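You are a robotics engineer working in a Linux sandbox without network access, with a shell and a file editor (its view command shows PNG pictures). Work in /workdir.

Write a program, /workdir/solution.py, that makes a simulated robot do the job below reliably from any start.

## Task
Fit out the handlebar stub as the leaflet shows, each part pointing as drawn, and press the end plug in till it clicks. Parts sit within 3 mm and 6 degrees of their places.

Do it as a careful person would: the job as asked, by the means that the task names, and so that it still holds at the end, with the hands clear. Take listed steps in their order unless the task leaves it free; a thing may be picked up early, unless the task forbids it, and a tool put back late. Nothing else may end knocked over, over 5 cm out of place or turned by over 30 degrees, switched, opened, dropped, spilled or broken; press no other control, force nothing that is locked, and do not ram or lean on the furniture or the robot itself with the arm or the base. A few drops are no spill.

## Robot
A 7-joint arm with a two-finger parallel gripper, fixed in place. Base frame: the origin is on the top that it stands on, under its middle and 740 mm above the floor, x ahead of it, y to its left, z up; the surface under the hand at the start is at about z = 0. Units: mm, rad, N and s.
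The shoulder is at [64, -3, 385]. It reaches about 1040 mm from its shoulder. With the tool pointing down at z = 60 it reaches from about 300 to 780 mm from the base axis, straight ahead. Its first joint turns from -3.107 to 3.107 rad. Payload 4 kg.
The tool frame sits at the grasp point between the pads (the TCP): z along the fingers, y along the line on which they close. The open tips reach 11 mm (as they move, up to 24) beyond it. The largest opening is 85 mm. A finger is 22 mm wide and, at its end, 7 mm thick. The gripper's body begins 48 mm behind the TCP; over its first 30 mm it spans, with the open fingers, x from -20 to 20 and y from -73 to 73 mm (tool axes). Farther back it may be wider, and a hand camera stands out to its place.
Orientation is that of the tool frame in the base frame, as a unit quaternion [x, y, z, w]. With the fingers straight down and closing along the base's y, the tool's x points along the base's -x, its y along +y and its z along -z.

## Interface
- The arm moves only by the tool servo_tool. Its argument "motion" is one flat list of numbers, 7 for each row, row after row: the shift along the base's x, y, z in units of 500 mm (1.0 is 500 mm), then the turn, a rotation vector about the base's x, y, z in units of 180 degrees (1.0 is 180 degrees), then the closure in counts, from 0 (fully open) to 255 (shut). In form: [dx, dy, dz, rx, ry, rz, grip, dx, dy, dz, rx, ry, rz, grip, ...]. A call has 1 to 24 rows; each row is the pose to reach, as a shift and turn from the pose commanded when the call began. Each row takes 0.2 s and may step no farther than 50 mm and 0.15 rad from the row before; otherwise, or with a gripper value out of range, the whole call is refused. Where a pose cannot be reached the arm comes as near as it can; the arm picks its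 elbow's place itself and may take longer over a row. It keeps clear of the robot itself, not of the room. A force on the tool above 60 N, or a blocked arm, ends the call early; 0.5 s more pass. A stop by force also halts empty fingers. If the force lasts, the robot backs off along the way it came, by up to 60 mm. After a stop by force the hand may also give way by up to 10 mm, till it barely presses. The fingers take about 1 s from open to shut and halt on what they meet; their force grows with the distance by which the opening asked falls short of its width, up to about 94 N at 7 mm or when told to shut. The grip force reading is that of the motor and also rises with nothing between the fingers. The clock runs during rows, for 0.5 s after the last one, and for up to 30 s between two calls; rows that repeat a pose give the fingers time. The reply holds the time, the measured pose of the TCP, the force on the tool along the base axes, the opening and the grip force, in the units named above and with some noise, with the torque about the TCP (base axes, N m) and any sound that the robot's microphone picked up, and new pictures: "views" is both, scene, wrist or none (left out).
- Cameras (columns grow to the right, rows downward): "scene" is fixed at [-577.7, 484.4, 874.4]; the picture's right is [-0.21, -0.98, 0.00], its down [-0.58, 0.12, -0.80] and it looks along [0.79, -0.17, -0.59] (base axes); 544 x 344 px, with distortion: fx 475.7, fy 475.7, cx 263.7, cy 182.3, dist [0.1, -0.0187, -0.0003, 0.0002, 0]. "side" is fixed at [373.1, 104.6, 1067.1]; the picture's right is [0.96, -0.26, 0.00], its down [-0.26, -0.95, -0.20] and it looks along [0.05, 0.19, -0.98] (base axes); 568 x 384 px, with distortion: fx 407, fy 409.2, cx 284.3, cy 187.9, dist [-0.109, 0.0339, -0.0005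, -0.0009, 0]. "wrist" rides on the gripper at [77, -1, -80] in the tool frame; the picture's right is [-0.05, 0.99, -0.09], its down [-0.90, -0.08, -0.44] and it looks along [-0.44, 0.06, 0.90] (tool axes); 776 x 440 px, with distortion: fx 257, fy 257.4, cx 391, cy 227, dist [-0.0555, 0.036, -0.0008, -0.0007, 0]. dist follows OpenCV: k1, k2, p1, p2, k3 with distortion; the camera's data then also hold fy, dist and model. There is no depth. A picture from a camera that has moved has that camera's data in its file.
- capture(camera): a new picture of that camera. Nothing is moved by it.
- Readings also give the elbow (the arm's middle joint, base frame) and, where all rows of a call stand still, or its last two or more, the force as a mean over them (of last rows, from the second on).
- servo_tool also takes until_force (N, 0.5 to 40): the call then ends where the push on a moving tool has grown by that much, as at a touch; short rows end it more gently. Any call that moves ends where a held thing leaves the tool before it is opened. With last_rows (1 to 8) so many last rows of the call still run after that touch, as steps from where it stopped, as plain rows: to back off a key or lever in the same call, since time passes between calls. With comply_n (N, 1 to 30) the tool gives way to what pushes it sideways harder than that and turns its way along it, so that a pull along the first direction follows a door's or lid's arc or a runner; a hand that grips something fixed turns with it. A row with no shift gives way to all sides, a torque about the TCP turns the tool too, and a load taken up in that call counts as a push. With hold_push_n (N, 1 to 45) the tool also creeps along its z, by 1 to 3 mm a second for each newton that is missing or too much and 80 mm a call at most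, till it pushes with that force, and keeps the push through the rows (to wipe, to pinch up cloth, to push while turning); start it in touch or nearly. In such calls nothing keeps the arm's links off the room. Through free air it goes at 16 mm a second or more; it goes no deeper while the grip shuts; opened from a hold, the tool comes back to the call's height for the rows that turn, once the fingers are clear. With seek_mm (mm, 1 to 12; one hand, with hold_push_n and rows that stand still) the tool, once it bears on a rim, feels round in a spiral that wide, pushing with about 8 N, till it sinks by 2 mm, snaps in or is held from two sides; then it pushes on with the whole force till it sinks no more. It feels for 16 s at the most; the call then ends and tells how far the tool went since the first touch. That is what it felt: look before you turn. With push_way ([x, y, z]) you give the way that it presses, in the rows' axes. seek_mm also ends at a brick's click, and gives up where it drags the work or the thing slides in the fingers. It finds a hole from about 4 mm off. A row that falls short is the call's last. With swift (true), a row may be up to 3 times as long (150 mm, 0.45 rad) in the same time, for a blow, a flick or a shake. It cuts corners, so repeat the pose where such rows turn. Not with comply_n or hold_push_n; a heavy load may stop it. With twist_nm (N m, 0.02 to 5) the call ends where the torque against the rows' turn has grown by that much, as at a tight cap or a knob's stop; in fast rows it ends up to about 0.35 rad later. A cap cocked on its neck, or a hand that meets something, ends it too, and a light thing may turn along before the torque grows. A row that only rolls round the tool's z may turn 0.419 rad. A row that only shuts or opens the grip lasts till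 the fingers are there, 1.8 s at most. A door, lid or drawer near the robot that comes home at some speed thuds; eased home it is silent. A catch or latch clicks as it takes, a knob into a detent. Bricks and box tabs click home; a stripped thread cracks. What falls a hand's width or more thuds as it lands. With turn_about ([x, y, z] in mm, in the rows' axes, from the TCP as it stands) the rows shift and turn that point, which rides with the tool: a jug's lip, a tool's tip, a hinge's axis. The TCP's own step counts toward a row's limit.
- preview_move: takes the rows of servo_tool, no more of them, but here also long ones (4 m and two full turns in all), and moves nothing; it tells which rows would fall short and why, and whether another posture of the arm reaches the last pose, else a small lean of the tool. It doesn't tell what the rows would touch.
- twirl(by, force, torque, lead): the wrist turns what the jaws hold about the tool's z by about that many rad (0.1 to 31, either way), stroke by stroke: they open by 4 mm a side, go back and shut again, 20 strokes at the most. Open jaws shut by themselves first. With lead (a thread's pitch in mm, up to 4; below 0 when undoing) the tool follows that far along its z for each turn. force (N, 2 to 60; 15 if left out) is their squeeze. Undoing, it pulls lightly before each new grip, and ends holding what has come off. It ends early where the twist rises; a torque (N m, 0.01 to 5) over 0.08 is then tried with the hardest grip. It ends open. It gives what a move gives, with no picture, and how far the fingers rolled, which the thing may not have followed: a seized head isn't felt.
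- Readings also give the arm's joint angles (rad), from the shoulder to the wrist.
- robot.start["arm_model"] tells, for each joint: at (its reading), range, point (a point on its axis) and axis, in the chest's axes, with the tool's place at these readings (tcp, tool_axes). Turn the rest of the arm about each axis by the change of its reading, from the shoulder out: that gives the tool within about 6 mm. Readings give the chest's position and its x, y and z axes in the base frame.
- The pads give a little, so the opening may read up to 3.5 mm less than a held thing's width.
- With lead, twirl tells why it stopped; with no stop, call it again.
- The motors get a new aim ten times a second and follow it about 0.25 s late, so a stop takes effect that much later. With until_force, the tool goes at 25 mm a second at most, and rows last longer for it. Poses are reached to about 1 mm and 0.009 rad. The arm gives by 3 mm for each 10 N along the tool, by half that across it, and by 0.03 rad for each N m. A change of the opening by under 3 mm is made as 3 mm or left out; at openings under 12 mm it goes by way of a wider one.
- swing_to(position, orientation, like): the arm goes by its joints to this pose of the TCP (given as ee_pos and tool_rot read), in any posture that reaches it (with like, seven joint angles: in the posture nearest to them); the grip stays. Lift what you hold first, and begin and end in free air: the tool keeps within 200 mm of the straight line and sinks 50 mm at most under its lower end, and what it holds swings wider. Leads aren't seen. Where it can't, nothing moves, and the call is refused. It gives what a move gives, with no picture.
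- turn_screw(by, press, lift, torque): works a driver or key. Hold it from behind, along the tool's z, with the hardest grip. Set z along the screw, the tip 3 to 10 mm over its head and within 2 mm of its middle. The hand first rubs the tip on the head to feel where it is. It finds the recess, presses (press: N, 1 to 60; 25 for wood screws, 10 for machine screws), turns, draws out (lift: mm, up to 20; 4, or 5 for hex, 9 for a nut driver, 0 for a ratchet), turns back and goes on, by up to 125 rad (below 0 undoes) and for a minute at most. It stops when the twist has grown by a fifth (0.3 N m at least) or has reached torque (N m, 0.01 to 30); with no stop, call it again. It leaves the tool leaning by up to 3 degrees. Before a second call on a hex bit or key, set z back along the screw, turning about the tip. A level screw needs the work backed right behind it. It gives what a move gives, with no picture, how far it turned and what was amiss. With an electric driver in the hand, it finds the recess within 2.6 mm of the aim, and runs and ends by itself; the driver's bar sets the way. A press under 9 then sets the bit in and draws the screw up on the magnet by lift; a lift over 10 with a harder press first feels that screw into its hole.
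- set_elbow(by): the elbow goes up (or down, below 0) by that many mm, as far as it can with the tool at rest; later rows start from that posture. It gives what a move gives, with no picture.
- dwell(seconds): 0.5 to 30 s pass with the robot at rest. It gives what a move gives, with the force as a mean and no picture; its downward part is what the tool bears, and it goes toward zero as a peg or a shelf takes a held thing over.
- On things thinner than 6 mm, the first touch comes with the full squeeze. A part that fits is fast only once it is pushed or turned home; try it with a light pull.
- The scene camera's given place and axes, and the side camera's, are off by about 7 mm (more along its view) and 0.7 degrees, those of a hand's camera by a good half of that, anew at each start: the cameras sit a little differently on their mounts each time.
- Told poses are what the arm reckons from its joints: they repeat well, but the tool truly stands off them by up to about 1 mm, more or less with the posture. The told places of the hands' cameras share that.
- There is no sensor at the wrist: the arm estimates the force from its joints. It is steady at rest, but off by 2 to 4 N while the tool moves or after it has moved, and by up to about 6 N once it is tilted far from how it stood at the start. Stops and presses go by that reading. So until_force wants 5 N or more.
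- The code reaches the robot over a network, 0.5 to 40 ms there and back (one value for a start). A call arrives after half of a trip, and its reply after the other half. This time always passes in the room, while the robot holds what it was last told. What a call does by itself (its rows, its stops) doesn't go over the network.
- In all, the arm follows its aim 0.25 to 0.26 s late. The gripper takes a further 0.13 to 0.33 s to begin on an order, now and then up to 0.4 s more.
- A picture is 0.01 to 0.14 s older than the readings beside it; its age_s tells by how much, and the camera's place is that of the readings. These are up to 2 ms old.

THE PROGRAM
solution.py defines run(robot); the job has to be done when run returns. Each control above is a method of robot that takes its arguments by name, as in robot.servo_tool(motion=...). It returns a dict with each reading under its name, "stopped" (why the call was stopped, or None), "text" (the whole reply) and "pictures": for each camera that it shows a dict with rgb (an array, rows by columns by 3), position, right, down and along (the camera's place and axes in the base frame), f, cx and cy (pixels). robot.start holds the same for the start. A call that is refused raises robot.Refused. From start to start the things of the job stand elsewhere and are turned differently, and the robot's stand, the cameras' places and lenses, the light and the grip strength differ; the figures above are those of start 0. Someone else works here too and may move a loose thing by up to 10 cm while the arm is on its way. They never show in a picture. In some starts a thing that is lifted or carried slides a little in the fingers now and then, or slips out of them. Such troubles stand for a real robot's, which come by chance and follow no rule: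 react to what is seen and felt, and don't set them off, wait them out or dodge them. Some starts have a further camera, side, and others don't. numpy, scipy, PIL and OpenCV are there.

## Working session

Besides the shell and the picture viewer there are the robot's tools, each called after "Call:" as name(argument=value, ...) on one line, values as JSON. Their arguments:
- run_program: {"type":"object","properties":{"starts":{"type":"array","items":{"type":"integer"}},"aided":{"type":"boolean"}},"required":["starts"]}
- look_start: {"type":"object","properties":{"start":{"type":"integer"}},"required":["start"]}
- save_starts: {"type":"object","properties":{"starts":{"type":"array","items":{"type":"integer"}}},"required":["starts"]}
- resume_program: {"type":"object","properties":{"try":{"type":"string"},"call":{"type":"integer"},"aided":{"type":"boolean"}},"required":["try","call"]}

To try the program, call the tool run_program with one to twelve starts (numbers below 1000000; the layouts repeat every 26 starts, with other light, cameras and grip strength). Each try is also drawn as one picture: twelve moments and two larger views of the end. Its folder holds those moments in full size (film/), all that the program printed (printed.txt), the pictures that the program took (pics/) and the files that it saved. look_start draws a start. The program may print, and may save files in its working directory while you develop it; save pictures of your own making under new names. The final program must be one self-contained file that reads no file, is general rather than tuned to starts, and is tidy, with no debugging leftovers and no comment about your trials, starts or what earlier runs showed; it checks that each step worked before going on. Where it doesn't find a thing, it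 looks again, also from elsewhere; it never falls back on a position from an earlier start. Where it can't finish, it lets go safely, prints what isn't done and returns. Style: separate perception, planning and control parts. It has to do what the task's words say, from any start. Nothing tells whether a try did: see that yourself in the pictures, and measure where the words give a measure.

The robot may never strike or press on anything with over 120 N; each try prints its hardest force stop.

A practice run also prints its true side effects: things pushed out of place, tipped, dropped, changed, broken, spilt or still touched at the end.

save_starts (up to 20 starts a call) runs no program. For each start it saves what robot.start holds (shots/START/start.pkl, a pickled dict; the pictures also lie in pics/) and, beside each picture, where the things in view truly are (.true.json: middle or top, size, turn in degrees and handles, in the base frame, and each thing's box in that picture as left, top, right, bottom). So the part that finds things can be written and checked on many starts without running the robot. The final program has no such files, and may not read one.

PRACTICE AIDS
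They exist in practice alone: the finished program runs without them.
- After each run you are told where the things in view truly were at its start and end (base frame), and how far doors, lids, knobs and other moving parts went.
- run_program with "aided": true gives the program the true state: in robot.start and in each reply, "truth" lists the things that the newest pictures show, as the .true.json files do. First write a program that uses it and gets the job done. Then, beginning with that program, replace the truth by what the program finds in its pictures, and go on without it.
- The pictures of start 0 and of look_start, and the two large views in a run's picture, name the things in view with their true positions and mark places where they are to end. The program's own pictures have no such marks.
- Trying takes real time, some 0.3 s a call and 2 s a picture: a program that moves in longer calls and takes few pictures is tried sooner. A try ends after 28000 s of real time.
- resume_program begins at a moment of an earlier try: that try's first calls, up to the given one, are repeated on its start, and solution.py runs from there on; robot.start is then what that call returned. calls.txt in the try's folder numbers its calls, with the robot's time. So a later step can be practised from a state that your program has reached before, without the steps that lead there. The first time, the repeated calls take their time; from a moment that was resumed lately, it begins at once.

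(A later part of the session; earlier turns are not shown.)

```bash
cd /workdir && cat src/f_scene.py
```

```text
# =============================================================================
# Perception: the scene
# =============================================================================

ALL_YAWS = np.arange(0, 360, 15) * DEG
ALL_DIRECTIONS = [np.sqrt(1 - z * z) * heading(2.4 * i) + z * Z
                  for i, z in enumerate(np.linspace(-0.97, 0.97, 36))]


def find_stub(views, near):
    """The stub as the hand's camera shows it round a place, or None."""
    calibrate_on_fingers(views)
    found = []
    for foot in [near, *spot_stub_feet(views)[:4]]:
        if np.linalg.norm(foot - near) < 350 and any(v.shows(foot[None])[0] for v in views):
            search = Search(STUB, 1.0, views, Palette(views, foot))
            for guess in search.guesses([foot], 0, [np.eye(3)], ALL_YAWS)[:2]:
                stub = refine(guess, views, (10, 10, 5, 0, 0, 0.2), (5, 3, 2, 1.5))
                found.append((search.merit(stub), stub))
    merit, stub = max(found, key=lambda result: result[0], default=(0, None))
    return stub if merit > 0.25 else None


@dataclass(eq=False)
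class Part:
    """One of the leaflet's parts. It has no body while its place isn't known."""

    kind: Kind
    body: Body = None

    @property
    def upright(self):
        return self.kind.stands(self.body.pose)


@dataclass(frozen=True)
class Play:
    """How far a part may be off along and round three axes, as a rule and after a jolt,
    and the blurs with which it is fitted as a rule."""

    usual: tuple
    jolt: tuple
    blurs: tuple = (3, 2, 1.2, 0.8)


STANDING = Play((1.5, 1.5, 0.3, 0, 0, 2 * DEG), (10, 10, 0, 0, 0, 0.2))
LYING = Play((1.5, 1.5, 0.4, DEG, DEG, 2 * DEG), (10, 10, 0, 0, 0, 0.2))
IN_HAND = Play((0.1,) * 3 + (0.1 * DEG,) * 3, (7, 0, 7, 0.15, 0.15, 0.15), (1.2, 0.8))
ON_STUB = Play((0.2, 0.2, 0.15, 0.3 * DEG, 0.3 * DEG, 2 * DEG), (0, 0, 12, 0, 0, 0.25))


class Scene:
    """The stub, the parts and the room round them. The stack holds the fitted parts."""

    def __init__(self, stub, views):
        calibrate_on_fingers(views)
        self.palette = Palette(views, stub.pose.p)
        search = Search(STUB, 1.0, views[::2], self.palette)
        guesses = search.guesses([stub.middle], 0, [np.eye(3)], ALL_YAWS)
        self.stub, = calibrate((guesses or [stub])[:1], views, (5, 3, 2, 1.5, 1))
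        self.relief = Relief(self.stub.pose.p)
        self.parts, self.stack = [Part(kind) for kind in LEAFLET_ORDER], []
        self.lost_at, self.clutter = [], np.zeros_like(self.relief.nearby)
        self.find_missing(views)
        found = [p for p in self.loose if p.body.axis[2] > 0.999]
        self.stub, *bodies = calibrate([self.stub] + [p.body for p in found], views, (1.5, 1, 0.7))
        for part, body in zip(found, bodies):
            part.body = body

    @property
    def level(self):
        return self.stub.pose.p[2]

    @property
    def tube_top(self):
        return self.stub.point(TUBE_TOP * Z)

    @property
    def missing(self):
        return [part for part in self.parts if part.body is None]

    @property
    def loose(self):
        return [part for part in self.parts if part.body and part not in self.stack]

    @property
    def due(self):
        """The parts that may go on next."""
        return [part for part in self.parts
                if part not in self.stack and part.kind is LEAFLET_ORDER[len(self.stack)]]

    def bodies(self, but=None):
        return [self.stub] + [p.body for p in self.parts if p.body and p is not but]

    def seat(self, part):
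        """The part's body as the leaflet draws it."""
        step = (self.stack.index(part) if part in self.stack
                else LEAFLET_ORDER.index(part.kind, len(self.stack)))
        below = sum(kind.height for kind in LEAFLET_ORDER[:step])
        height = TUBE_TOP if part.kind is PLUG else COLLAR_TOP + below
        return Body(part.kind.shape, Pose(self.stub.pose.R, self.stub.point(height * Z)),
                    self.stub.scale)

    def yaw_on_stub(self, body):
        return bearing(body.pose.R[:, 0] @ self.stub.pose.R)

    def sits_well(self, part):
        """Whether a fitted part points as drawn and is down. A plug is down at its click."""
        down = part.kind is PLUG or part.body.pose.p[2] < self.seat(part).pose.p[2] + 4
        return down and (part.kind.round or abs(self.yaw_on_stub(part.body)) < part.kind.slack * DEG)

    def search_for(self, part, views, alone=True):
        return Search(part.kind.shape, self.stub.scale, views, self.palette, self.bodies(part), alone)

    def sight(self, part, body, views):
        """How many times over the views show a body of the part."""
        return sum(view.shows(body.skin, self.bodies(part)).mean() for view in views)

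    def locate(self, part, views):
        """The part's body on the top, or None. It is looked for upright, then fallen, then
        leaning on something; the less likely a pose is, the more merit it has to show."""
        search, allowed = self.search_for(part, views), self.relief.top & ~self.clutter
        seeds, best, score = search.seeds(self.relief.places + 8 * Z, allowed, 6), None, 0
        for ups, count, leeway, doubt, enough in (
                ([Z], 4, (5, 5, 0, 0, 0, 0.2), 0, 0.55),
                (part.kind.fallen, 8, (5, 5, 0.3, 0.05, 0.05, 0.2), 0.05, 0.42),
                (ALL_DIRECTIONS, 16, (5, 5, 2, 0.2, 0.2, 0.2), 0.09, 0.33)):
            rests = [turn_onto(unit(up), Z) for up in ups]
            for guess in search.guesses(seeds[:1 + 24 // len(ups)], self.level, rests, ALL_YAWS, 3)[:count]:
                body = refine(guess, views, leeway, (4, 2.5, 1.5, 1), search.known)
                merit = search.merit(body) - doubt
                if merit > score and allowed[self.relief.index(body.middle)] and self.sight(part, body, views) > 1.4:
                    best, score = body, merit
            if score > enough:
                return best
        return None

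    def locate_on_stub(self, part, views):
        """The body of the part that went on last, at any height and turn, or None."""
        search, seat = self.search_for(part, views, alone=False), self.seat(part)
        guesses = [seat.at(seat.pose @ Pose(turn(Z * yaw), rise * Z))
                   for rise in np.arange(0, self.tube_top[2] - seat.pose.p[2] + 1, 8)
                   for yaw in ([0] if part.kind.round else ALL_YAWS)]
        return search.best([refine(guess, views, (0.2, 0.2, 1, 0.005, 0.005, 0.2), (4, 2.5, 1.5, 1),
                                   search.known, guess.pose)
                            for guess in sorted(guesses, key=search.colour_share)[-4:]], 0.33)

    def find_missing(self, views):
        """Looks for the parts that are missing, and for those that seem to have moved."""
        for view in views:
            self.relief.carve(view, self.palette)
        moved = [part for part in self.loose if self.sight(part, part.body, views) > 1.5
                 and support(part.body, views, self.bodies(part)) < 0.35]
        plainest_last = BAR_END, RING, GRIP, SHIFTER, BELL, PLUG, LEVER
        for part in sorted(self.missing + moved, key=lambda p: plainest_last.index(p.kind)):
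            part.body = self.locate(part, views) or part.body
        if not self.missing:
            self.clutter = np.isfinite(self.relief.heights(self.bodies()))

    def forget(self, part):
        self.lost_at.append(np.append(part.body.middle[:2], self.level))
        part.body = None

    def watch(self, view):
        """Forgets the loose parts in whose place the view shows the bare top."""
        for part in self.loose:
            inside, others = part.body.point(part.kind.shape.filling[::7]), self.bodies(part)
            seen = view.shows(inside, others)
            bare = sample(self.palette.read(view)[1], view.project(inside[seen]))
            if seen.mean() > 0.5 and bare.mean() > 0.6 and support(part.body, [view], others) < 0.3:
                self.forget(part)

    def follow(self, part, views, play, frame=None, earlier=()):
        """Fits a part anew, also to the earlier views unless it has had a jolt since.
        Tells whether the views bear it out, as far as they show it."""
        others = self.bodies(part)
        frame = frame or Pose(p=part.body.pose.p if part in self.stack else part.body.middle)
        if self.sight(part, part.body, views) < 0.25:
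            return True
        body = refine(part.body, [*earlier, *views], play.usual, play.blurs, others, frame)
        nudges = [0 * np.array(play.jolt)] + [sign * n for n in np.diag(play.jolt) if n.any() for sign in (-1, 1)]
        starts = [frame @ Pose(turn(n[3:]), n[:3]) @ frame.inverse() @ part.body.pose for n in nudges]
        bodies = [body] + [refine(body.at(start), views, np.maximum(np.divide(play.jolt, 4.5), play.usual),
                                  (8, 5, 3, 2, 1.2, 0.8), others, frame) for start in starts]
        supports = [support(b, views, others) - 0.15 * (b is not body) for b in bodies]
        found = max(supports) > 0.27
        if found:
            part.body = bodies[np.argmax(supports)]
        return found

    def check_stack(self, views):
        """Fits the parts on the stub anew. Forgets the last one if it isn't there."""
        last = self.stack[-1]
        for part in self.stack[:-1]:
            if not part.kind.round:
                self.follow(part, views, ON_STUB)
        self.follow(last, views, ON_STUB)
        body = (self.search_for(last, views, alone=False).best([last.body], 0.33)
                or self.locate_on_stub(last, views))
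        if body:
            last.body = body
        else:
            self.forget(self.stack.pop())

    def tube_offset(self, view):
        """How far the tube's end seems to stand off its place from the arm's posture."""
        end = replace(self.stub, shape=TUBE_END)
        seen = refine(end, [view], (0.3, 0.3, 0.12, 0, 0, 0), (2.5, 1.5, 1), self.bodies()[1:])
        return seen.pose.p - end.pose.p
```

```bash
cd /workdir && cat src/h_plan.py
```

```text
# =============================================================================
# Planning
# =============================================================================

def tool_turn(yaw, lean=0.0):
    """The tool pointing down with its camera toward yaw; a lean lowers the camera."""
    return turn(Z * yaw) @ turn(Y * lean) @ np.diag([1.0, -1.0, -1.0])


class Kinematics:
    """The arm's postures with the elbow up."""

    def __init__(self, start):
        model = start["arm_model"]
        chest = Pose(np.transpose(start["chest axes"]), start["chest position"])
        self.known = np.array(model["at"])
        self.limits = np.array(model["range"])
        self.pivots, self.axes = chest(model["point"]), unit(model["axis"]) @ chest.R.T
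        self.tool = chest @ Pose(Rotation.from_matrix(model["tool_axes"]).as_matrix().T, model["tcp"])
        self.stretched, pivots, axes = self.forward(np.zeros(7))
        self.senses = np.sign(axes[:, 1] + axes[:, 2])
        self.shoulder = np.append(pivots[0, :2], pivots[1, 2])
        self.sideways = pivots[5, 1] - pivots[0, 1]
        self.upper, self.fore, self.hand = np.diff([*pivots[1::2, 2], self.stretched.p[2]])
        self.spans = (abs(self.upper + self.fore * np.exp(1j * (self.limits[3, 1] - 0.04))),
                      self.upper + self.fore - 11)

    def forward(self, joints):
        """The tool's pose, and each joint's pivot and axis."""
        moved, pivots, axes = Pose(), [], []
        for pivot, axis, angle in zip(self.pivots, self.axes, joints - self.known):
            pivots.append(moved(pivot))
            axes.append(moved.R @ axis)
            moved = moved @ Pose().turned(turn(axis * angle), pivot)
        return moved @ self.tool, np.array(pivots), np.array(axes)

    def wrist(self, tool):
        """The wrist's place from the shoulder."""
        return tool((0, 0, -self.hand)) - self.shoulder

    def reaches(self, tool):
        wrist = self.wrist(tool)
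        return np.hypot(*wrist[:2]) > 150 and self.spans[0] < np.linalg.norm(wrist) < self.spans[1]

    def drawn_in(self, tool):
        """The tool's pose, drawn toward the robot as far as it takes to reach it."""
        wrist = self.wrist(tool)
        excess = np.hypot(*wrist[:2]) - np.sqrt((self.spans[1] - 1) ** 2 - wrist[2] ** 2)
        return tool.shifted(-max(excess, 0) * heading(bearing(wrist)))

    def posture(self, tool, near=None):
        """Joint angles for a pose in reach, continuing those of a pose nearby."""
        wrist = self.wrist(tool)
        radius = np.hypot(*wrist[:2])
        out = np.sqrt(radius ** 2 - self.sideways ** 2)
        waist = bearing(wrist) - np.arcsin(self.sideways / radius)
        elbow = np.arccos((out ** 2 + wrist[2] ** 2 - self.upper ** 2 - self.fore ** 2)
                          / (2 * self.upper * self.fore))
        lift = np.arctan2(out, wrist[2]) - np.arctan2(
            self.fore * np.sin(elbow), self.upper + self.fore * np.cos(elbow))
        rest = (turn(Z * waist) @ turn(Y * (lift + elbow))).T @ tool.R @ self.stretched.R.T
        joints = self.senses * [waist, lift, 0, elbow, np.arctan2(rest[1, 2], rest[0, 2]),
                                angle_between(rest[:, 2], Z), np.arctan2(rest[2, 1], -rest[2, 0])]
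        near = np.zeros(7) if near is None else near
        if abs(wrap(joints[4] - near[4])) > np.pi / 2 + abs(joints[5]):
            joints[4:] = joints[4] + np.pi, -joints[5], joints[6] + np.pi
        return near + wrap(joints - near)

    def legs(self, joints, tool):
        """Poses and postures that lead from the joints to the tool's pose without sinking."""
        start = self.forward(joints)[0]
        end = np.clip(self.posture(tool), *(self.limits + (0.02, -0.02)).T)
        legs = []
        for share in np.linspace(0, 1, 2 + int(np.abs(end - joints).max()))[1:-1]:
            posture = joints + share * (end - joints)
            pose = self.forward(posture)[0]
            tilt = angle_between(pose.R[2], start.R[2] + share * (tool.R[2] - start.R[2]))
            height = start.toward(tool, share).p[2] + 80 * tilt
            legs.append((self.drawn_in(pose.shifted((height - pose.p[2]) * Z)), posture))
        return legs + [(tool, end)]

    def strain(self, joints):
        """Grows from 0 as joints come near their ends; over 1 they can't make up for it."""
        joints = joints.copy()
        if abs(joints[5]) < 0.25:
            joints[4], joints[6] = 0, joints[4] + joints[6]
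        room = np.minimum(joints - self.limits[:, 0], self.limits[:, 1] - joints)
        return max(0, 0.7 - 2 * room[[4, 6]].min(), 1.2 - 6 * room[[0, 1, 5]].min())


# Looks at a place: the camera's side (degrees from the far one), how far out and how high.
FIRST_LOOKS = ((150, 100, 400), (90, 60, 400))
SURVEY = ((150, 160, 345), (120, 15, 300), (90, 160, 345), (30, 160, 345), (0, 15, 300),
          (-30, 160, 345), (-90, 160, 345), (-120, 15, 300), (-150, 160, 345))
SEARCH = ((135, 70, 330), (45, 70, 330), (-45, 70, 330), (-135, 70, 330))
INSPECTION = ((150, 80, 305), (30, 80, 305), (-90, 80, 305))
STRAIGHT_DOWN = ((90, 0, 305), (-90, 0, 305), (0, 0, 305))


def viewpoints(kinematics, place, looks):
    """The tool's poses for those of the looks that the arm can take."""
    poses = []
    for side, out, height in looks:
        yaw = bearing(place - kinematics.shoulder) + side * DEG
        tool = Pose(tool_turn(yaw, -out / 16 * DEG), place + out * heading(yaw) + height * Z)
        poses.append(kinematics.drawn_in(tool))
    return [p for p in poses if kinematics.reaches(p) and kinematics.strain(kinematics.posture(p)) < 1]


LEANS = range(-55, 46, 5)


@dataclass(frozen=True, eq=False)
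class Grasp:
    """The tool's pose in a part's frame. Grasps of one family mount a part alike."""

    tool: Pose
    width: float
    cost: float = 0.0
    family: tuple = ()


def pinching_pose(centre, width, depth, yaw, lean, spot=0):
    """The tool's pose with the centre at a spot of the pads' breadth at its height."""
    side, slope = (1 if lean >= 0 else -1), max(np.tan(abs(lean)), 1e-6)
    far = max(-depth / slope, depth * slope - PAD_WIDTH / np.cos(lean))
    corner = centre - depth * Z - side * np.interp(spot, (-1, 1), (far, depth * slope)) * heading(yaw)
    rotation = tool_turn(yaw, lean)
    return Pose(rotation, corner - rotation @ (side * PAD_WIDTH / 2, 0, finger_reach(width)))


@lru_cache(16)
def grasps_of(kind, scale):
    """All grasps of an upright part, the best first."""
    found = [Grasp(pinching_pose(np.multiply(p.centre, scale), p.width * scale,
                                 (p.depth + 1.5) * scale - 1.5, yaw * DEG, lean * DEG, spot),
                   p.width * scale, p.cost + abs(lean - p.lean) / (50 if lean > 0 else 35) + abs(spot),
                   (p, lean, 0 if kind.round else yaw, spot))
             for p in kind.pinches for yaw in p.yaws for lean in LEANS for spot in p.spots]
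    return sorted(found, key=lambda grasp: grasp.cost)


def fallen_grasps(kind, body):
    """All grasps of a part that lies on another face."""
    up, floor, found = body.pose.R[2], body.corners[:, 2].min(), []
    for centre, across, width in (w for solid in kind.shape.solids for w in solid.waists(up)):
        if abs(across @ up) < 0.15 and 8 < width < 60:
            cost = np.linalg.norm(centre - kind.shape.middle) / 40
            centre, width = body.point(centre), width * body.scale
            for side, lean in lattice((-90, 90), LEANS).reshape(-1, 2):
                tool = body.pose.inverse() @ pinching_pose(
                    centre, width, min(centre[2] - floor - 0.8, 8),
                    bearing(body.pose.R @ across) + side * DEG, lean * DEG)
                if kind.reversible and tool.R[2, 2] > 0:
                    tool = kind.reversal(body.scale) @ tool
                found.append(Grasp(tool, width, cost + abs(lean) / 100, (*centre, side)))
    return found


@dataclass(frozen=True)
class Release:
    """How a part is let go over the origin of a level top, and how it then comes to lie."""

    held: Pose
    lying: Pose
    cost: float


def best_release(kind, scale, grasp, hand):
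    """The release that leaves a part most nearly upright after the shortest fall."""
    shape, away, best = kind.shape, -grasp.tool.R[:, 2], None
    middle, axis = shape.middle * scale, unit(np.cross(away, Z))
    pieces = [(middle - grasp.tool(piece.corners), distance) for spare in (0, 9)
              for piece, distance in hand.pieces(round(grasp.width + spare))]
    for tilt in np.arange(0, angle_between(away, Z) + DEG, 5 * DEG):
        held = turn(axis * tilt)
        height = max(shape.standing_height(held[2]) * scale + 0.3,
                     *[(arms @ held[2]).max() + distance for arms, distance in pieces])
        fall = height - shape.standing_height(held[2]) * scale
        if best is None or best.cost > 0.3 + fall / 4:
            rest = max((shape.settled(*turn(axis * (tilt + doubt))[2].round(2)) for doubt in (0, 10 * DEG)),
                       key=kind.tilt) if tilt else Z
            rest = Z if rest[2] > 0.99 else rest
            low = shape.standing_height(rest) * scale + 0.3
            best = cheapest([best, Release(
                Pose(held, height * Z) @ Pose(p=-middle),
                Pose(turn_onto(held @ rest, Z) @ held, low * Z) @ Pose(p=-middle),
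                0.3 * (tilt > 0) + fall / 4 + (height - low) / 12 + 4 * kind.tilt(rest))])
    return best


@dataclass(eq=False)
class Access:
    """A way for the hand to a body: poses from the grasp up to where the arm may swing."""

    body: Body
    grasp: Grasp
    opening: float
    poses: list
    cost: float
    blockers: list

    def stretch(self, start, end):
        """The poses on the way from one height of the tool to another."""
        x, y, z = np.transpose([pose.p for pose in self.poses])
        passed = sorted(z[(z - start) * (z - end) < 0], reverse=bool(end < start))
        return [Pose(self.poses[0].R, (np.interp(h, z, x), np.interp(h, z, y), h))
                for h in (*passed, end)]

    def ending_at(self, tool):
        return replace(self, poses=[tool.shifted(pose.p - self.poses[0].p) for pose in self.poses])

    def passing(self, tool):
        on_way, = self.stretch(tool.p[2], tool.p[2])
        return self.ending_at(tool.shifted(self.poses[0].p - on_way.p))


@dataclass
class Move:
    """Which part to take next, how to take it and how to put it on the stub or the top."""

    part: Part
    picking: Access
    placing: Access
    to_stub: bool

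    @property
    def cost(self):
        return self.picking.cost + self.placing.cost


def cheapest(options):
    return min(filter(None, options), key=lambda option: option.cost, default=None)


class Planner:
    """Chooses grasps and ways for the hand in the scene as it stands."""

    BLOCKED = 4.0

    def __init__(self, scene, hand, kinematics, shunned=()):
        self.scene, self.hand, self.kinematics, self.shunned = scene, hand, kinematics, shunned
        self.heights = ndimage.maximum_filter(scene.relief.heights(scene.bodies()), 3)
        self.scale, self.swing_level = scene.stub.scale, scene.tube_top[2] + 70
        self.known_sites = {}

    def way_up(self, tool, body, straight, aside):
        """Poses from the tool's up to the swing level, or None if some are out of reach."""
        poses = [tool] + ([tool.shifted(aside + 50 * Z)] if aside.any() else [])
        rise = self.swing_level - min(body.corners[:, 2].min(), tool.p[2] - 22)
        high = tool.shifted(aside + rise * Z)
        if not self.kinematics.reaches(high):
            poses.append(tool.shifted(aside + straight * Z))
        poses.append(self.kinematics.drawn_in(high))
        return poses if all(map(self.kinematics.reaches, poses)) else None

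    def arm_strain(self, poses):
        """The strain on the way down, and more than 1 if the forearm nears the stub."""
        joints, strain = None, 0
        for share in (0, 0.4, 0.7, 1):
            place = poses[-1].p + share * (poses[0].p - poses[-1].p)
            joints = self.kinematics.posture(Pose(poses[0].R, place), joints)
            strain = max(strain, self.kinematics.strain(joints))
        pivots = self.kinematics.forward(joints)[1]
        forearm = Rod("white", pivots[3], pivots[5], 75)
        return strain + 2 * (forearm.distance(self.scene.tube_top) < 0)

    def over_relief(self, poses, opening):
        """Whether the hand stays above the top and what isn't modelled on it."""
        for shape, distance in self.hand.pieces(round(opening)):
            if poses[0](shape.corners)[:, 2].min() < self.scene.level + distance - 0.5:
                return False
            for pose in poses:
                points = pose(shape.skin(10))
                if (points[:, 2] < self.heights[self.scene.relief.index(points)]).any():
                    return False
        return True

    def clearance(self, poses, opening, body, carried=None):
        """The spare room between a body and the hand, with what it carries, on its way."""
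        shifts = np.vstack([np.linspace(a.p, b.p, 2 + int(np.linalg.norm(b.p - a.p) / 7))
                            for a, b in zip(poses, poses[1:])]) - poses[0].p
        pieces = [(Body(shape, poses[0]), d) for shape, d in self.hand.pieces(round(opening))]
        room = 20.0
        for piece, distance in pieces + ([(carried, None)] if carried else []):
            corners = piece.corners
            low, high = corners.min(0) + shifts.min(0) - 25, corners.max(0) + shifts.max(0) + 25
            points = body.skin[np.all((body.skin > low) & (body.skin < high), 1)]
            if len(points):
                if piece is carried:
                    distance = min(0, piece.shape.gap(piece.own(points)) - 4)
                passing = shifts[shifts[:, 2] <= points[:, 2].max() - low[2]]
                swept = piece.own((points - passing[:, None]).reshape(-1, 3))
                room = min(room, piece.shape.gap(swept) * piece.scale - distance)
        return room

    def access(self, part, body, grasp, on_stub=False, aslant=False):
        """The best way to a part's body in a grasp, or None. A leaning hand comes from
        above if it can, or rather along its fingers if it is to come aslant."""
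        tool = body.pose @ grasp.tool
        if not self.kinematics.reaches(tool) or any(tool.distance(p, 100) < 40 for p in self.shunned):
            return None
        straight = self.scene.tube_top[2] + 30 - body.corners[:, 2].min() if on_stub else 60
        asides = [0 * Z] + ([] if on_stub or tool.R[2, 2] < -0.97 else [-50 * heading(bearing(tool.R[:, 2]))])
        for aside in asides[::-1] if aslant else asides:
            poses = self.way_up(tool, body, straight, aside)
            strain = self.arm_strain(poses) if poses else 2
            if strain <= 1 and self.clearance([tool, tool], grasp.width + 4, body) > 0:
                found = None
                for spare in (9,) if on_stub else (18, 9):
                    option = Access(body, grasp, grasp.width + spare, poses,
                                    strain + 0.3 * aside.any() + 0.2 * (spare < 18), [])
                    found = cheapest([found, self.checked(option, part, on_stub)])
                    if found and found.cost < option.cost + 0.2 and not found.blockers:
                        break
                if found:
                    return found
        return None

    def checked(self, access, part, on_stub):
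        """The access with the cost of tight places and of loose parts in its way, or None."""
        poses, opening, body = access.poses, access.opening, access.body
        if not self.over_relief(poses, opening) or self.clearance(poses, opening, body) < 0:
            return None
        tightest, blockers = 20, []
        for fixed in [self.scene.stub, *[p.body for p in self.scene.stack if p is not part], ROBOT_STAND]:
            room = self.clearance(poses, opening, fixed, None if on_stub else body)
            if room < (0 if on_stub else 2):
                return None
            tightest = tightest if on_stub else min(tightest, room)
        for other in self.scene.loose:
            if other is not part:
                room = self.clearance(poses, opening, other.body, body)
                if room < 2.5 or (on_stub and body.distance(other.body.skin).min() < 3):
                    blockers.append(other)
                else:
                    tightest = min(tightest, room)
        return replace(access, blockers=blockers,
                       cost=access.cost + max(0, 10 - tightest) / 15 + self.BLOCKED * len(blockers))

    def picking(self, part, grasp):
        """The best way to a loose part, the grasp's own cost included."""
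        body = part.body
        poses = [body.pose] + [body.pose @ part.kind.reversal(body.scale)] * part.kind.reversible
        way = cheapest(self.access(part, body.at(pose), grasp) for pose in poses
                       if (pose.R @ grasp.tool.R)[2, 2] < -0.4)
        return way and replace(way, cost=way.cost + grasp.cost)

    def mounting(self, part, grasp, yaws=None):
        """The best way to bring a part down the stub. Where the hand has no room, the
        part slides the last bit."""
        seat, best = self.scene.seat(part), None
        for slide, cost in part.kind.slides:
            for yaw in yaws or (ALL_YAWS if part.kind.round else [0]):
                if best is None or best.cost > cost + 0.25:
                    body = seat.at(seat.pose @ Pose(turn(Z * yaw), slide * Z))
                    found = self.access(part, body, grasp, on_stub=True)
                    best = cheapest([best, found and replace(found, cost=found.cost + cost)])
        return best

    def mounting_grasps(self, part):
        """The grasps in which a part can be mounted, each with its way, the best first."""
        ways, found = {}, []
        for grasp in grasps_of(part.kind, self.scale):
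            if all(grasp.cost < other.cost + way.cost + 0.5 for other, way in found):
                if grasp.family not in ways:
                    ways[grasp.family] = self.mounting(part, grasp)
                if ways[grasp.family]:
                    found.append((grasp, ways[grasp.family]))
        return sorted(found, key=lambda option: option[0].cost + option[1].cost)

    def release(self, part, grasp):
        return best_release(part.kind, self.scale, grasp, self.hand)

    def righting_grasps(self, part, body):
        """The grasps of a fallen part, first those in which it can best be stood up."""
        return sorted((replace(grasp, cost=grasp.cost + self.release(part, grasp).cost)
                       for grasp in fallen_grasps(part.kind, body)), key=lambda grasp: grasp.cost)

    def roomy_places(self, part):
        """Free places on the top that the arm reaches with ease, the best first."""
        scene, relief = self.scene, self.scene.relief
        free = np.isinf(self.heights)
        for body in scene.bodies(part) + [scene.seat(p) for p in scene.parts] + [ROBOT_STAND]:
            free[relief.index(body.skin)] = False
        radius = np.linalg.norm((relief.places - self.kinematics.shoulder)[..., :2], axis=2)
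        room = relief.depth_in(free & relief.nearby)
        score = np.minimum(room, 110 + room / 5) - np.abs(radius - 510) / 4
        peaks = (score == ndimage.maximum_filter(score, 11)) & (room > 45)
        return [(x, y, scene.level) for x, y, _ in relief.places[peaks][np.argsort(-score[peaks])[:5]]]

    def sites(self, part, lying):
        """Level frames on the top for a part that will lie so, each with the cost of
        taking it from there as the next move needs, the best first."""
        body, wanted, found = part.body.at(lying), {}, []
        upright = part.kind.stands(lying)
        for grasp in ([g for g, _ in self.mounting_grasps(part)] if upright
                      else self.righting_grasps(part, body)):
            wanted.setdefault(grasp.family, grasp)
        for rank, place in enumerate(self.roomy_places(part)):
            frames = [Pose(turn(Z * yaw), place) for yaw in ALL_YAWS[::2]]
            ways = [cheapest(self.access(part, body.at(frame @ lying), grasp)
                             for grasp in list(wanted.values())[:2]) for frame in frames]
            ways = [cheapest(ways)] * len(ways) if part.kind.round and upright else ways
            found += [((way.cost if way else self.BLOCKED) + rank / 10, frame)
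                      for way, frame in zip(ways, frames)]
        return sorted(found, key=lambda option: option[0])

    def setting_down(self, part, grasp):
        """The best way to put a held part on the top, or None."""
        release, best = self.release(part, grasp), None
        key = (part, *release.lying.R.round(1).ravel())
        if key not in self.known_sites:
            self.known_sites[key] = self.sites(part, release.lying)
        for cost, frame in self.known_sites[key]:
            if best is None or cost < best.cost:
                way = self.access(part, part.body.at(frame @ release.held), grasp,
                                  aslant=not part.kind.stands(release.held))
                if way and not way.blockers:
                    best = cheapest([best, replace(way, cost=way.cost + cost)])
        return best

    def shifting(self, part, waiting=()):
        """A move that brings a part to a better place or stands it up, or first shifts
        one that is in its way."""
        pickings = []
        for grasp in (grasps_of(part.kind, self.scale) if part.upright
                      else self.righting_grasps(part, part.body)):
            if sum(way.cost < grasp.cost + 0.2 for way in pickings) < 6:
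                way = self.picking(part, grasp)
                if way and not set(way.blockers) & set(waiting):
                    pickings.append(way)
        pickings.sort(key=lambda way: way.cost)
        moves = [Move(part, way, self.setting_down(part, way.grasp), to_stub=False)
                 for way in [way for way in pickings if not way.blockers][:8]]
        best = cheapest(move for move in moves if move.placing)
        for blocker in dict.fromkeys(p for way in pickings for p in way.blockers):
            best = best or self.shifting(blocker, (*waiting, part))
        return best

    def straightening(self, part):
        """A move that turns a fitted part toward its seat and brings it down, or None."""
        yaw = self.scene.yaw_on_stub(part.body)
        yaw -= 0 if part.kind.round else np.clip(yaw, -40 * DEG, 40 * DEG)
        for grasp in grasps_of(part.kind, self.scale):
            picking = self.access(part, part.body, grasp, on_stub=True)
            placing = picking and self.mounting(part, grasp, [yaw])
            if placing and not picking.blockers + placing.blockers:
                return Move(part, picking, placing, to_stub=True)
        return None

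    def next_move(self, parts):
        """The move that brings one of these like parts nearer to being fitted, or None."""
        options, best = self.mounting_grasps(parts[0]), None
        if not options:
            return None
        if options[0][1].blockers:
            return self.shifting(options[0][1].blockers[0])
        for grasp, placing in options:
            for part in parts:
                if part.upright and not placing.blockers and (not best or grasp.cost + placing.cost < best.cost):
                    picking = self.picking(part, grasp)
                    if picking and not picking.blockers:
                        best = cheapest([best, Move(part, picking, placing, to_stub=True)])
        for part in parts:
            best = best or self.shifting(part)
        return best
```

```bash
cd /workdir && cat src/m_control.py src/z_debug.py src/b_models.py; cat dev/sm.py dev/lg.sh
```

```text
# =============================================================================
# Control
# =============================================================================

class Setback(Exception):
    """A step didn't work; it may be tried again."""


class Hindered(Setback):
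    """The arm didn't get where it was sent."""


class Arm:
    """Moves the arm and the fingers, and takes the pictures."""

    def __init__(self, robot):
        self.robot, self.reading = robot, robot.start
        self.kinematics, self.mount = Kinematics(robot.start), Mount()
        self.aim, self.asked_opening = self.pose, OPENINGS[-1]
        self.least_opening = None
        self.heard = ""

    @property
    def pose(self):
        return Pose(Rotation.from_quat(self.reading["tool_rot"]).as_matrix(),
                    self.reading["ee_pos"])

    @property
    def height(self):
        return self.reading["ee_pos"][2]

    @property
    def opening(self):
        return self.reading["grip_width"]

    @property
    def gripping(self):
        return self.least_opening is not None

    @property
    def load(self):
        return self.reading["wrist_force"][2]

    @property
    def clicked(self):
        return "snap" in self.heard or "click" in self.heard

    def call(self, control, aim, **arguments):
        """Runs a control that ends at the aim. Tells whether it got there."""
        try:
            self.reading = getattr(self.robot, control)(**arguments)
        except self.robot.Refused as refusal:
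            raise Hindered(f"a move was refused ({refusal})") from None
        self.heard += str(self.reading.get("heard", ""))
        arrived = not self.reading["stopped"] and self.pose.distance(aim, 60) < 3
        self.aim = aim if arrived else self.pose
        if self.gripping and (self.opening < self.least_opening
                              or "left the tool" in str(self.reading["stopped"])):
            self.least_opening = None
            raise Setback("it slipped out of the fingers")
        return arrived

    def servo(self, rows, views="none", **options):
        closure = round(np.interp(self.asked_opening, OPENINGS, COUNTS))
        motion = [[*shift / 500, *spin / np.pi, closure] for shift, spin in map(self.aim.gap, rows)]
        return self.call("servo_tool", rows[-1], motion=np.ravel(motion).tolist(), views=views,
                         **options)

    def trace(self, poses, step, **options):
        """Goes through the poses in straight lines. Tells whether nothing stopped it."""
        rows = []
        for a, b in zip([self.aim, *poses], poses):
            count = int(a.distance(b, 250) / step) + 1
            rows += [a.toward(b, (i + 1) / count) for i in range(count)]
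        return all(self.servo(rows[i:i + 24], **options) for i in range(0, len(rows), 24))

    def move(self, poses, step=25):
        if not (self.trace(poses, step) or not self.reading["stopped"] and self.trace(poses[-1:], 10)):
            raise Hindered("the arm didn't reach a pose")

    def feel(self, poses, force=10, step=4):
        """Goes slowly through the poses. Tells whether it ended early at a touch."""
        for _ in range(5):
            if self.trace(poses, step, until_force=force):
                return False
            before, poses = self.pose, poses[-1:]
            if self.trace(poses, step, until_force=force):
                return False
            if self.pose.distance(before, 0) < 3:
                break
        return True

    def swing(self, tool):
        for pose, joints in self.kinematics.legs(np.array(self.reading["joint angles"]), tool):
            try:
                self.call("swing_to", pose, position=pose.p.tolist(), like=joints.tolist(),
                          orientation=Rotation.from_matrix(pose.R).as_quat().tolist())
            except Hindered:
                self.trace([pose], 20)
            if self.reading["stopped"] or self.pose.distance(pose, 60) > 12:
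                raise Hindered("a swing didn't reach its end")

    def spread(self, opening):
        self.least_opening, self.asked_opening = None, opening
        self.servo([self.aim] * 3)

    def grip(self, width, squeeze, soft):
        """Shuts the fingers by so much under the width. Tells whether they may hold the
        thing: a soft one can't be felt."""
        self.spread(width - squeeze)
        least = 0 if soft else width - squeeze + 1.5
        self.least_opening = least if least < self.opening < width + 4 else None
        return self.gripping

    def press(self, force, rows, **options):
        """Pushes straight down with the force, from where the tool stands."""
        self.servo([self.aim] * rows, hold_push_n=force, push_way=[0, 0, -1], **options)
        self.aim = self.pose

    def look(self):
        self.servo([self.aim], views="wrist")
        return View(self.reading["pictures"]["wrist"], self.mount,
                    hand_in_sight(self.pose, self.opening))


# ---- dev only ----
import pickle as _pk, time as _tm, traceback as _tb
_LOG=[]; _REC=[]
def _log(*a): _LOG.append(' '.join(str(x) for x in a))
def _r(x,n=1): return np.round(np.asarray(x,float),n).tolist()
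class _Proxy:
    def __init__(s,robot):
        s._r=robot; s.Refused=robot.Refused; s.start=robot.start; _REC.append(('start',{},s._strip(robot.start))); s.n=0
    def _strip(s,r):
        r=dict(r); r['pictures']={k:dict(p,rgb=cv2.imencode('.png',np.ascontiguousarray(p['rgb']),[cv2.IMWRITE_PNG_COMPRESSION,1])[1]) for k,p in r.get('pictures',{}).items()}; return r
    def __getattr__(s,name):
        def f(**k):
            try: r=getattr(s._r,name)(**k)
            except s.Refused as e: _REC.append((name,k,str(e))); _log('      REFUSED',name,e); raise
            s.n+=1
            _REC.append((name,k,s._strip(r)))
            o={a:b for a,b in k.items() if a not in('motion','views','position','orientation','like','push_way')}
            m=k.get('motion'); st=r['stopped']
            _log(f"      #{s.n} {r['time_s']:.0f}s {name[:5]}",(f"{len(m)//7}r {_r(np.array(m[-7:-4])*500)}" if m else ''),*o.values(),'->',_r(r['ee_pos']),'F',_r(r['wrist_force'],0),'w',r['grip_width'],r['grip_force'],'PIC' if r.get('pictures') else '',r.get('heard',''),('touch' if 'as much as was asked' in st else st) if st else '','SHORT' if 'reach' in r['text'] else '',r.get('the tool went since the first touch',''))
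            return r
        return f
def _wrap(cls,name,before=None,after=None):
    g=getattr(cls,name)
    def f(self,*a,**k):
        c=before(self,*a,**k) if before else None
        t=_tm.process_time(); r=g(self,*a,**k)
        if after: after(self,r,c,_tm.process_time()-t,*a,**k)
        return r
    setattr(cls,name,f)
def _b(b): return None if b is None else f"{_r(b.pose.p)} yaw {bearing(b.pose.R[:,0])/DEG:.1f} up {_r(b.pose.R[2],2)}"
def _acc(a):
    g=a.grasp; f=g.family; R=a.poses[0].R
    d=((f[0].centre,)+f[1:]) if f and isinstance(f[0],Pinch) else f"{_r(g.tool((0,0,14)),0)} w{g.width:.0f} lean {np.arccos(-R[2,2])/DEG*np.sign(-R[2,0]):.0f}"
    return f"[{d} open {a.opening:.0f} n{len(a.poses)} c{a.cost:.2f} at {_r(a.body.pose.p,0)} tilt {np.arccos(np.clip(a.body.axis[2],-1,1))/DEG:.0f}]"
def _err(part,b):
    T=[t for t in next((r[2]['truth'] for r in _REC[::-1] if not isinstance(r[2],str) and r[2].get('truth')),[]) if t['name'].endswith(part.kind.name)]
    if not T or b is None: return ''
    c=(b.corners.min(0)+b.corners.max(0))/2; t=min(T,key=lambda t:np.linalg.norm(t['centre']-c))
    return f" | err {_r(c-t['centre'])} yaw {0 if part.kind.round else wrap(bearing(b.pose.R[:,0])-t['yaw']*DEG)/DEG:.1f} tilt {np.arccos(np.clip(b.axis[2],-1,1))/DEG:.0f}/{t.get('tilt')}"
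def _sh(self,r,b0,t,part,views,play,frame=None,**k):
    known=self.bodies(part); b=part.body; d,s=b0.pose.gap(b.pose); R=frame.R if frame else np.eye(3)
    _log('    follow',{STANDING:'top',LYING:'lying',IN_HAND:'hand',ON_STUB:'stub'}[play],part.kind.name,'' if r else 'LOST','d',_r(d@R),'rot',_r(s@R/DEG),f'sup {support(b0,views,known):.2f}>{support(b,views,known):.2f}',
         f"off {b.pose.p[2]-self.seat(part).pose.p[2]:.1f} {self.yaw_on_stub(b)/DEG:.1f} merit {self.search_for(part,views,False).merit(b):.2f}" if play is ON_STUB else '',_err(part,b))
    _SHOTS.append((len(_REC)-1,views[-1],b0,b,known))
_SHOTS=[]
def _mv(s,r,c,t,p): _log('PLAN',*((r.part.kind.name,'stub' if r.to_stub else 'SHIFT',_acc(r.picking),_acc(r.placing)) if r else ['NONE']),f'{t:.1f}s')
_wrap(Scene,'follow',lambda s,p,*a,**k:p.body,_sh)
_wrap(Scene,'tube_offset',None,lambda s,r,c,t,*a:_log('    tube',_r(r,2)))
_wrap(Scene,'forget',lambda s,p:_log('    forget',p.kind.name))
_wrap(Scene,'locate',None,lambda s,r,c,t,p,v,*a:_log('    locate',p.kind.name,_b(r),r and round(s.search_for(p,v).merit(r),2),f'{t:.1f}s',_err(p,r)))
_wrap(Scene,'locate_on_stub',None,lambda s,r,c,t,p,v,*a:_log('    locate on stub',p.kind.name,_b(r),f'{t:.1f}s',_err(p,r)))
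_wrap(Scene,'__init__',None,lambda s,r,c,t,st,v:_log('scene',_b(s.stub),round(s.stub.scale,3),'top',_r(s.tube_top[2]),'mount',_r(v[0].mount.error[:3]),f'{t:.0f}s'))
_wrap(Planner,'next_move',None,_mv)
_wrap(Planner,'straightening',lambda s,p:_log('STRAIGHTEN',p.kind.name),_mv)
_wrap(Job,'line_up',None,lambda s,r,c,t,*a:_log('    rim',_r(r),'end',_r(s.way.poses[0].p)))
_wrap(Job,'set_down',lambda s,w:_log('    set_down',w and _acc(w)))
_print=print
def print(*a): _log('!!',*a)
_run=run
def run(robot):
    try: _run(_Proxy(robot))
    except Exception: print(_tb.format_exc()[-900:])
    finally:
        if type(robot).__name__!='Replay':
            open('log.txt','w').write('\n'.join(_LOG)+'\n'); _pk.dump(_REC,open('rec.pkl','wb'))


# =============================================================================
# Models of the parts, the stub and the hand
# =============================================================================

BORE = 11.45
TUBE_RADIUS = 11.1
TUBE_TOP = 206.5
COLLAR_TOP = 22.0

# Logarithms of red over green and blue over green against white paper, and of the
# brightness against the top: the usual values, then their spreads.
COLOURS = {
    "teal": ((-0.15, 0.0, -0.3), (0.07, 0.08, 0.35)),
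    "steel": ((0.02, 0.0, 0.0), (0.07, 0.1, 0.6)),
    "grey": ((-0.01, 0.02, -0.27), (0.05, 0.08, 0.3)),
    "white": ((-0.01, -0.01, 0.35), (0.05, 0.07, 0.25)),
    "black": ((0.06, -0.04, -1.3), (0.12, 0.18, 0.45)),
    "yellow": ((0.13, -0.85, 0.12), (0.1, 0.3, 0.3)),
    "brass": ((0.26, -0.75, -0.3), (0.13, 0.3, 0.45)),
    "orange": ((0.52, -0.6, -0.1), (0.18, 0.35, 0.4)),
    "blue": ((-0.25, 0.68, -0.2), (0.25, 0.26, 0.5)),
}


def sleeve(colour, radius, height):
    """A bored round body, as its chamfered edges show it."""
    return Rod(colour, (0, 0, 0.4), (0, 0, height - 0.4), radius, BORE)


def mark(height, *corners):
    return [(x, y, height) for x, y in corners]


STUB = Shape(
    Box("teal", (-44.8, 44.8), (-34.8, 34.8), (0.3, 7.5)),
    Rod("teal", (0, 0, 7.5), (0, 0, COLLAR_TOP - 0.5), 17),
    Rod("steel", (0, 0, COLLAR_TOP), (0, 0, 186), TUBE_RADIUS, rims=(0,)),
    Rod("steel", (0, 0, 185), (0, 0, TUBE_TOP), TUBE_RADIUS, 8.9, rims=(1,)),
    marks=[mark(8, (21.6, -5.1), (31, -5.1), (31, -12.3), (44.5, 0), (31, 12.3),
                (31, 5.1), (21.6, 5.1))])
TUBE_END = Shape(Rod("steel", (0, 0, 170), (0, 0, TUBE_TOP), TUBE_RADIUS, 8.9, rims=(1,)))


@dataclass(frozen=True)
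class Pinch:
    """A place for the pads on an upright part. Their lowest corner goes a depth below
    the centre. Yaws are the sides on which the hand's camera may be, and lean is the
    best lean toward that side (degrees). Spots tell where on the pads the centre may
    lie, from -1 at one edge to 1 at the other."""

    centre: tuple
    width: float
    depth: float
    yaws: tuple = tuple(range(0, 360, 15))
    lean: float = 0
    cost: float = 0.0
    spots: tuple = (0,)


def awkward_pinch(width, height):
    """On the bored body from any side, if only with the edges of the pads."""
    return Pinch((0, 0, height / 2), width, height / 2 - 1.5, tuple(range(0, 360, 10)),
                 cost=2.5, spots=(0, -0.8, 0.8))


@dataclass(frozen=True, eq=False)
class Kind:
    """A kind of part. Its frame has z along the bore and, once it is fitted as the
    leaflet draws it, x along the arrow on the stub's foot. A round one is the same at
    any turn about z, a reversible one when turned over about x. Fallen lists the
    directions that may point up when it lies on another face. Slack is the angle
    (degrees) by which it may seem to point wrong before it is set straight. Slides are
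    the heights over its seat at which it may be let go, with their costs."""

    name: str
    height: float
    shape: Shape
    pinches: tuple
    fallen: tuple
    round: bool = False
    reversible: bool = False
    soft: bool = False
    slack: float = 3.5
    slides: tuple = ((0, 0), (5, 0.6), (12, 1.2), (25, 2))

    def tilt(self, up):
        """How far from upright it is with this direction up."""
        return np.arccos(np.clip(abs(up[2]) if self.reversible else up[2], -1, 1))

    def stands(self, pose):
        return self.tilt(pose.R[2]) < 4 * DEG

    def reversal(self, scale):
        return Pose(turn(X * np.pi), self.height * scale * Z)


BLADE = [(50.1, 0, 14.5), (45.2, 0, 35.4), (46.1, 0, 60.1), (53.1, 0, 90.6), (60.1, 0, 102.6)]

SHIFTER = Kind(
    "gear shifter", 14,
    Shape(sleeve("grey", 15.6, 14),
          Box("grey", (-48.6, -14.6), (-15.1, 15.1), (0.8, 13.5)),
          Box("yellow", (-71.4, -48.6), (-11.7, -5.2), (2.9, 13.1)),
          marks=[mark(14, (-44.4, -6.1), (-22, -6.1), (-22, 6.1), (-44.4, 6.1))]),
    pinches=(Pinch((-34, 0, 7), 31, 5.5, (180,)), Pinch((-30, 0, 7), 31, 5.5, (0,)),
             Pinch((0, 0, 7), 31.2, 5.5, (-20, 0, 20), cost=0.5), awkward_pinch(31.2, 14),
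             Pinch((-16.5, 0, 7), 64.4, 5.5, (90, 270), cost=1.5, spots=(-0.7, 0.7))),
    fallen=(-Z, Y, -Y))
LEVER = Kind(
    "brake lever", 16,
    Shape(sleeve("steel", 15.7, 16),
          Box("steel", (-22.7, -15), (-5.6, 5.6), (2.4, 13.4)),
          Box("steel", (15, 58), (-6.4, 6.4), (0.8, 15.2)),
          *[Rod("black", a, b, 5, rims=()) for a, b in zip(BLADE[:3], BLADE[1:4])],
          Rod("black", BLADE[3], BLADE[4], 5, rims=(1,))),
    pinches=(Pinch((53, 0, 90), 10, 12, (180,), lean=-10),
             Pinch((53, 0, 90), 10, 12, (0,), cost=0.8), awkward_pinch(31.4, 16)),
    fallen=((-0.16, 1, 0), (-0.16, -1, 0), (-1, 0, 0.07)))
BELL = Kind(
    "bell", 12,
    Shape(sleeve("black", 15, 12),
          Box("black", (-5.8, 5.8), (-22.1, -14), (0.6, 4)),
          Box("black", (-5.8, 5.8), (-22.1, -19), (4, 25.4)),
          Rod("brass", (0, -22.1, 21.4), (0, -27.8, 21.4), 17.6, rims=(0,)),
          Dome("brass", (0, -27.3, 21.4), (0, -40.8, 21.4), 17.6)),
    pinches=(Pinch((0, 0, 6), 30, 4.5, tuple(range(45, 136, 15))),
             Pinch((0, -25, 21.4), 35.2, 10, (90, 270), cost=0.8), awkward_pinch(30, 12)),
    fallen=((0, 0.41, 0.91), (0, -0.59, -0.81), (1, -0.1, 0), (-1, -0.1, 0)))
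RING = Kind(
    "lock ring", 10, Shape(sleeve("orange", 16, 10)),
    pinches=(Pinch((0, 0, 5), 32, 3.5),), fallen=(X,), round=True, reversible=True,
    slides=((0, 0), (15, 0.4), (30, 0.75), (45, 1.1)))
GRIP = Kind(
    "rubber grip", 96, Shape(sleeve("black", 15.5, 96)),
    pinches=(Pinch((0, 0, 82), 31.6, 12),), fallen=(X,), round=True, reversible=True, soft=True)
BAR_END = Kind(
    "bar end", 24,
    Shape(sleeve("blue", 16.5, 24),
          Box("blue", (-23, -15.5), (-5.7, 5.7), (6.2, 17.8)),
          Rod("blue", (13, 0, 12), (114.1, 0, 12), 11.1, rims=(1,))),
    pinches=(Pinch((0, 0, 12), 33, 9, (160, 180, 200)),
             Pinch((0, 0, 12), 33, 9, (-20, 0, 20), cost=0.3),
             Pinch((40, 0, 12), 22.2, 9, (0, 180), cost=0.6), awkward_pinch(33, 24)),
    fallen=((-0.05, 1, 0),), reversible=True, slack=2.5)
PLUG = Kind(
    "end plug", 9,
    Shape(Rod("white", (0, 0, 0.3), (0, 0, 7.8), 14),
          Rod("white", (0, 0, -14), (0, 0, 0.3), 8.3, rims=(0,))),
    pinches=(Pinch((0, 0, 4), 28, 5),), fallen=(-Z, (0.93, 0, 0.37), X), round=True,
    slides=((4, 0),))

LEAFLET_ORDER = (SHIFTER, LEVER, BELL, RING, GRIP, RING, BAR_END, PLUG)

ROBOT_STAND = Body(Shape(Box("black", (-130, 135), (-145, 230), (0, 115)),
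                         Rod("black", (-55, 170, 100), (-55, 170, 700), 45),
                         Rod("white", (60, 0, 100), (60, 0, 440), 75)), Pose())

OPENINGS, COUNTS = (0, 13.1, 31.9, 52.1, 69.5, 85.2), (255, 215, 160, 100, 50, 0)
PAD_WIDTH, PAD_LENGTH = 22, 37.5
OPEN_PAD_EDGES = np.vstack([
    line_samples(*np.multiply(line, (1, side, 1)), pitch) for side in (-1, 1) for *line, pitch in [
        ((-11, 42.6, -22), (-11, 42.6, 6), 1), ((-6, 42.6, 11), (6, 42.6, 11), 1),
        ((9.6, 44, 9.6), (9.6, 48.5, 9.6), 0.3), ((11, 44, -26.5), (11, 49, -26.5), 0.5),
        ((9, 42.6, -26.5), (-9, 42.6, -26.5), 2)]])


def finger_reach(opening):
    """How far the finger tips stand beyond the TCP: they swing on links."""
    return 24 - 57.15 + np.sqrt(57.15 ** 2 - (opening / 2 - 6.2) ** 2)


def link(a, b, width, thickness):
    """A bar of a finger's linkage between two (y, z) places of the tool frame."""
    a, b = np.array([0, *a]), np.array([0, *b])
    slant = turn(X * np.arctan2(a[1] - b[1], b[2] - a[2]))
    return Box("black", (-width / 2, width / 2), (-thickness / 2, thickness / 2),
               (-4, np.linalg.norm(b - a) + 4), Pose(slant, a))


def finger_solids(opening):
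    tip, y = finger_reach(opening), opening / 2
    knee = np.interp(opening, (13, 85), (56, 63)), np.interp(opening, (13, 85), (-63, -84))
    solids = []
    for side in (-1, 1):
        solids += [
            Box("black", (-11, 11), (side * y, side * (y + 7)), (tip - PAD_LENGTH, tip)),
            Box("black", (-7.5, 7.5), (side * (y + 6), side * (y + 13)), (tip - 42, tip - 4.5)),
            link((side * (y + 7.5), tip - 45), (side * (y + 24), tip - 48), 27, 13),
            link((side * (y + 7), tip - 45), (side * 12.7, -76), 37, 12),
            link((side * (y + 25), tip - 48), (side * knee[0], knee[1]), 39, 12),
            link((side * 30, -84), (side * knee[0], knee[1]), 20, 20)]
    return solids


PALM = (Box("black", (-16, 16), (-24, 24), (-70, -48)),
        Box("black", (-18, 18), (-42, 42), (-100, -66)),
        Rod("black", (0, 0, -97), (0, 0, -250), 39))


def hand_in_sight(tool, opening):
    """What the hand's camera sees of the hand."""
    return Body(Shape(*finger_solids(opening), *PALM), tool)


class Hand:
    """The gripper with its camera, whose pose is given, in the tool frame."""

    def __init__(self, camera):
        self.wrist = Shape(*PALM,
                           Rod("white", (0, 0, -245), (0, 0, -350), 52),
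                           Box("black", (-55, -33), (-18, 18), (-116, -79)),
                           Box("white", (30, 77), (-47, 47), (-162, -136)),
                           Box("black", (-13, 13), (-13, 13), (-27, -1), camera),
                           Rod("black", (35, 0, -117), camera((0, 0, -18)), 7))

    @lru_cache(64)
    def pieces(self, opening):
        """Pads, links and wrist, each with the distance that it keeps from things."""
        fingers = finger_solids(opening)
        pads = fingers[0], fingers[len(fingers) // 2]
        return ((Shape(*pads), 1), (Shape(*[s for s in fingers if s not in pads]), 3),
                (self.wrist, 6))
"""sm.py run... : one-paragraph summary per try"""
import sys,re,glob,os
for r in sys.argv[1:]:
  for d in (sorted(glob.glob(f'/workdir/runs/*_start{r}'))[-1:] if r.isdigit() else sorted(glob.glob(f'/workdir/runs/{r}*'),key=lambda d:int(d.split('start')[1]))):
    out=[]; last={}
    for l in open(d+'/log.txt'):
        l=l.strip()
        if l.startswith('PLAN'):
            m=re.match(r'PLAN (?:\w+ )?(\w+) (stub|SHIFT) \[(?:\(\(.*?\), (-?\d+))?',l); out.append((m[1]+('>' if m[2]=='SHIFT' else ':')+(m[3] or 'tip')) if m else 'NOPLAN')
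        elif l.startswith('!!'): out.append('!'+' '.join(l.split(': ')[-1].split()[:4]).replace('it ',''))
        elif l.startswith('STRAI'): out.append('STRAIGHTEN')
        elif 'REFUSED' in l: out.append('REF')
        elif l.startswith('forget'): out.append('forget-'+l.split()[-1])
        elif l.startswith('locate') and 'None' in l: out.append('none')
        elif l.startswith('#'):
            for k in('thud','snap'):
                if k in l: out.append(k)
            if re.search(r'3r \[0.0, 0.0, 0.0\] \d+ 4 ',l.replace('-0.0','0.0')): out.append('seek')
        elif l.startswith('follow stub'):
            m=re.search(r'stub (?:\w+ )?(\w+) +(LOST)? d.*off (\S+) (\S+) merit (\S+)(.*yaw (\S+))?',l); last[m[1]]=f"{m[3]}/{m[4]}"+(f"({m[7]})" if m[7] and m[7]!='0.0' else '')+f"/{m[5]}"+(m[2] or '')
    print(os.path.basename(d),', '.join(out[:70]),'|',' '.join(f'{k} {v}' for k,v in last.items()))
#!/bin/bash
# lg.sh start : compact log of the newest run on that start
d=$(ls -d /workdir/runs/*_start$1 2>/dev/null | tail -1); [ -d /workdir/runs/$1 ] && d=/workdir/runs/$1
sed 's/  */ /g; s/\.0\([],]\)/\1/g; s/, /,/g' $d/log.txt
```

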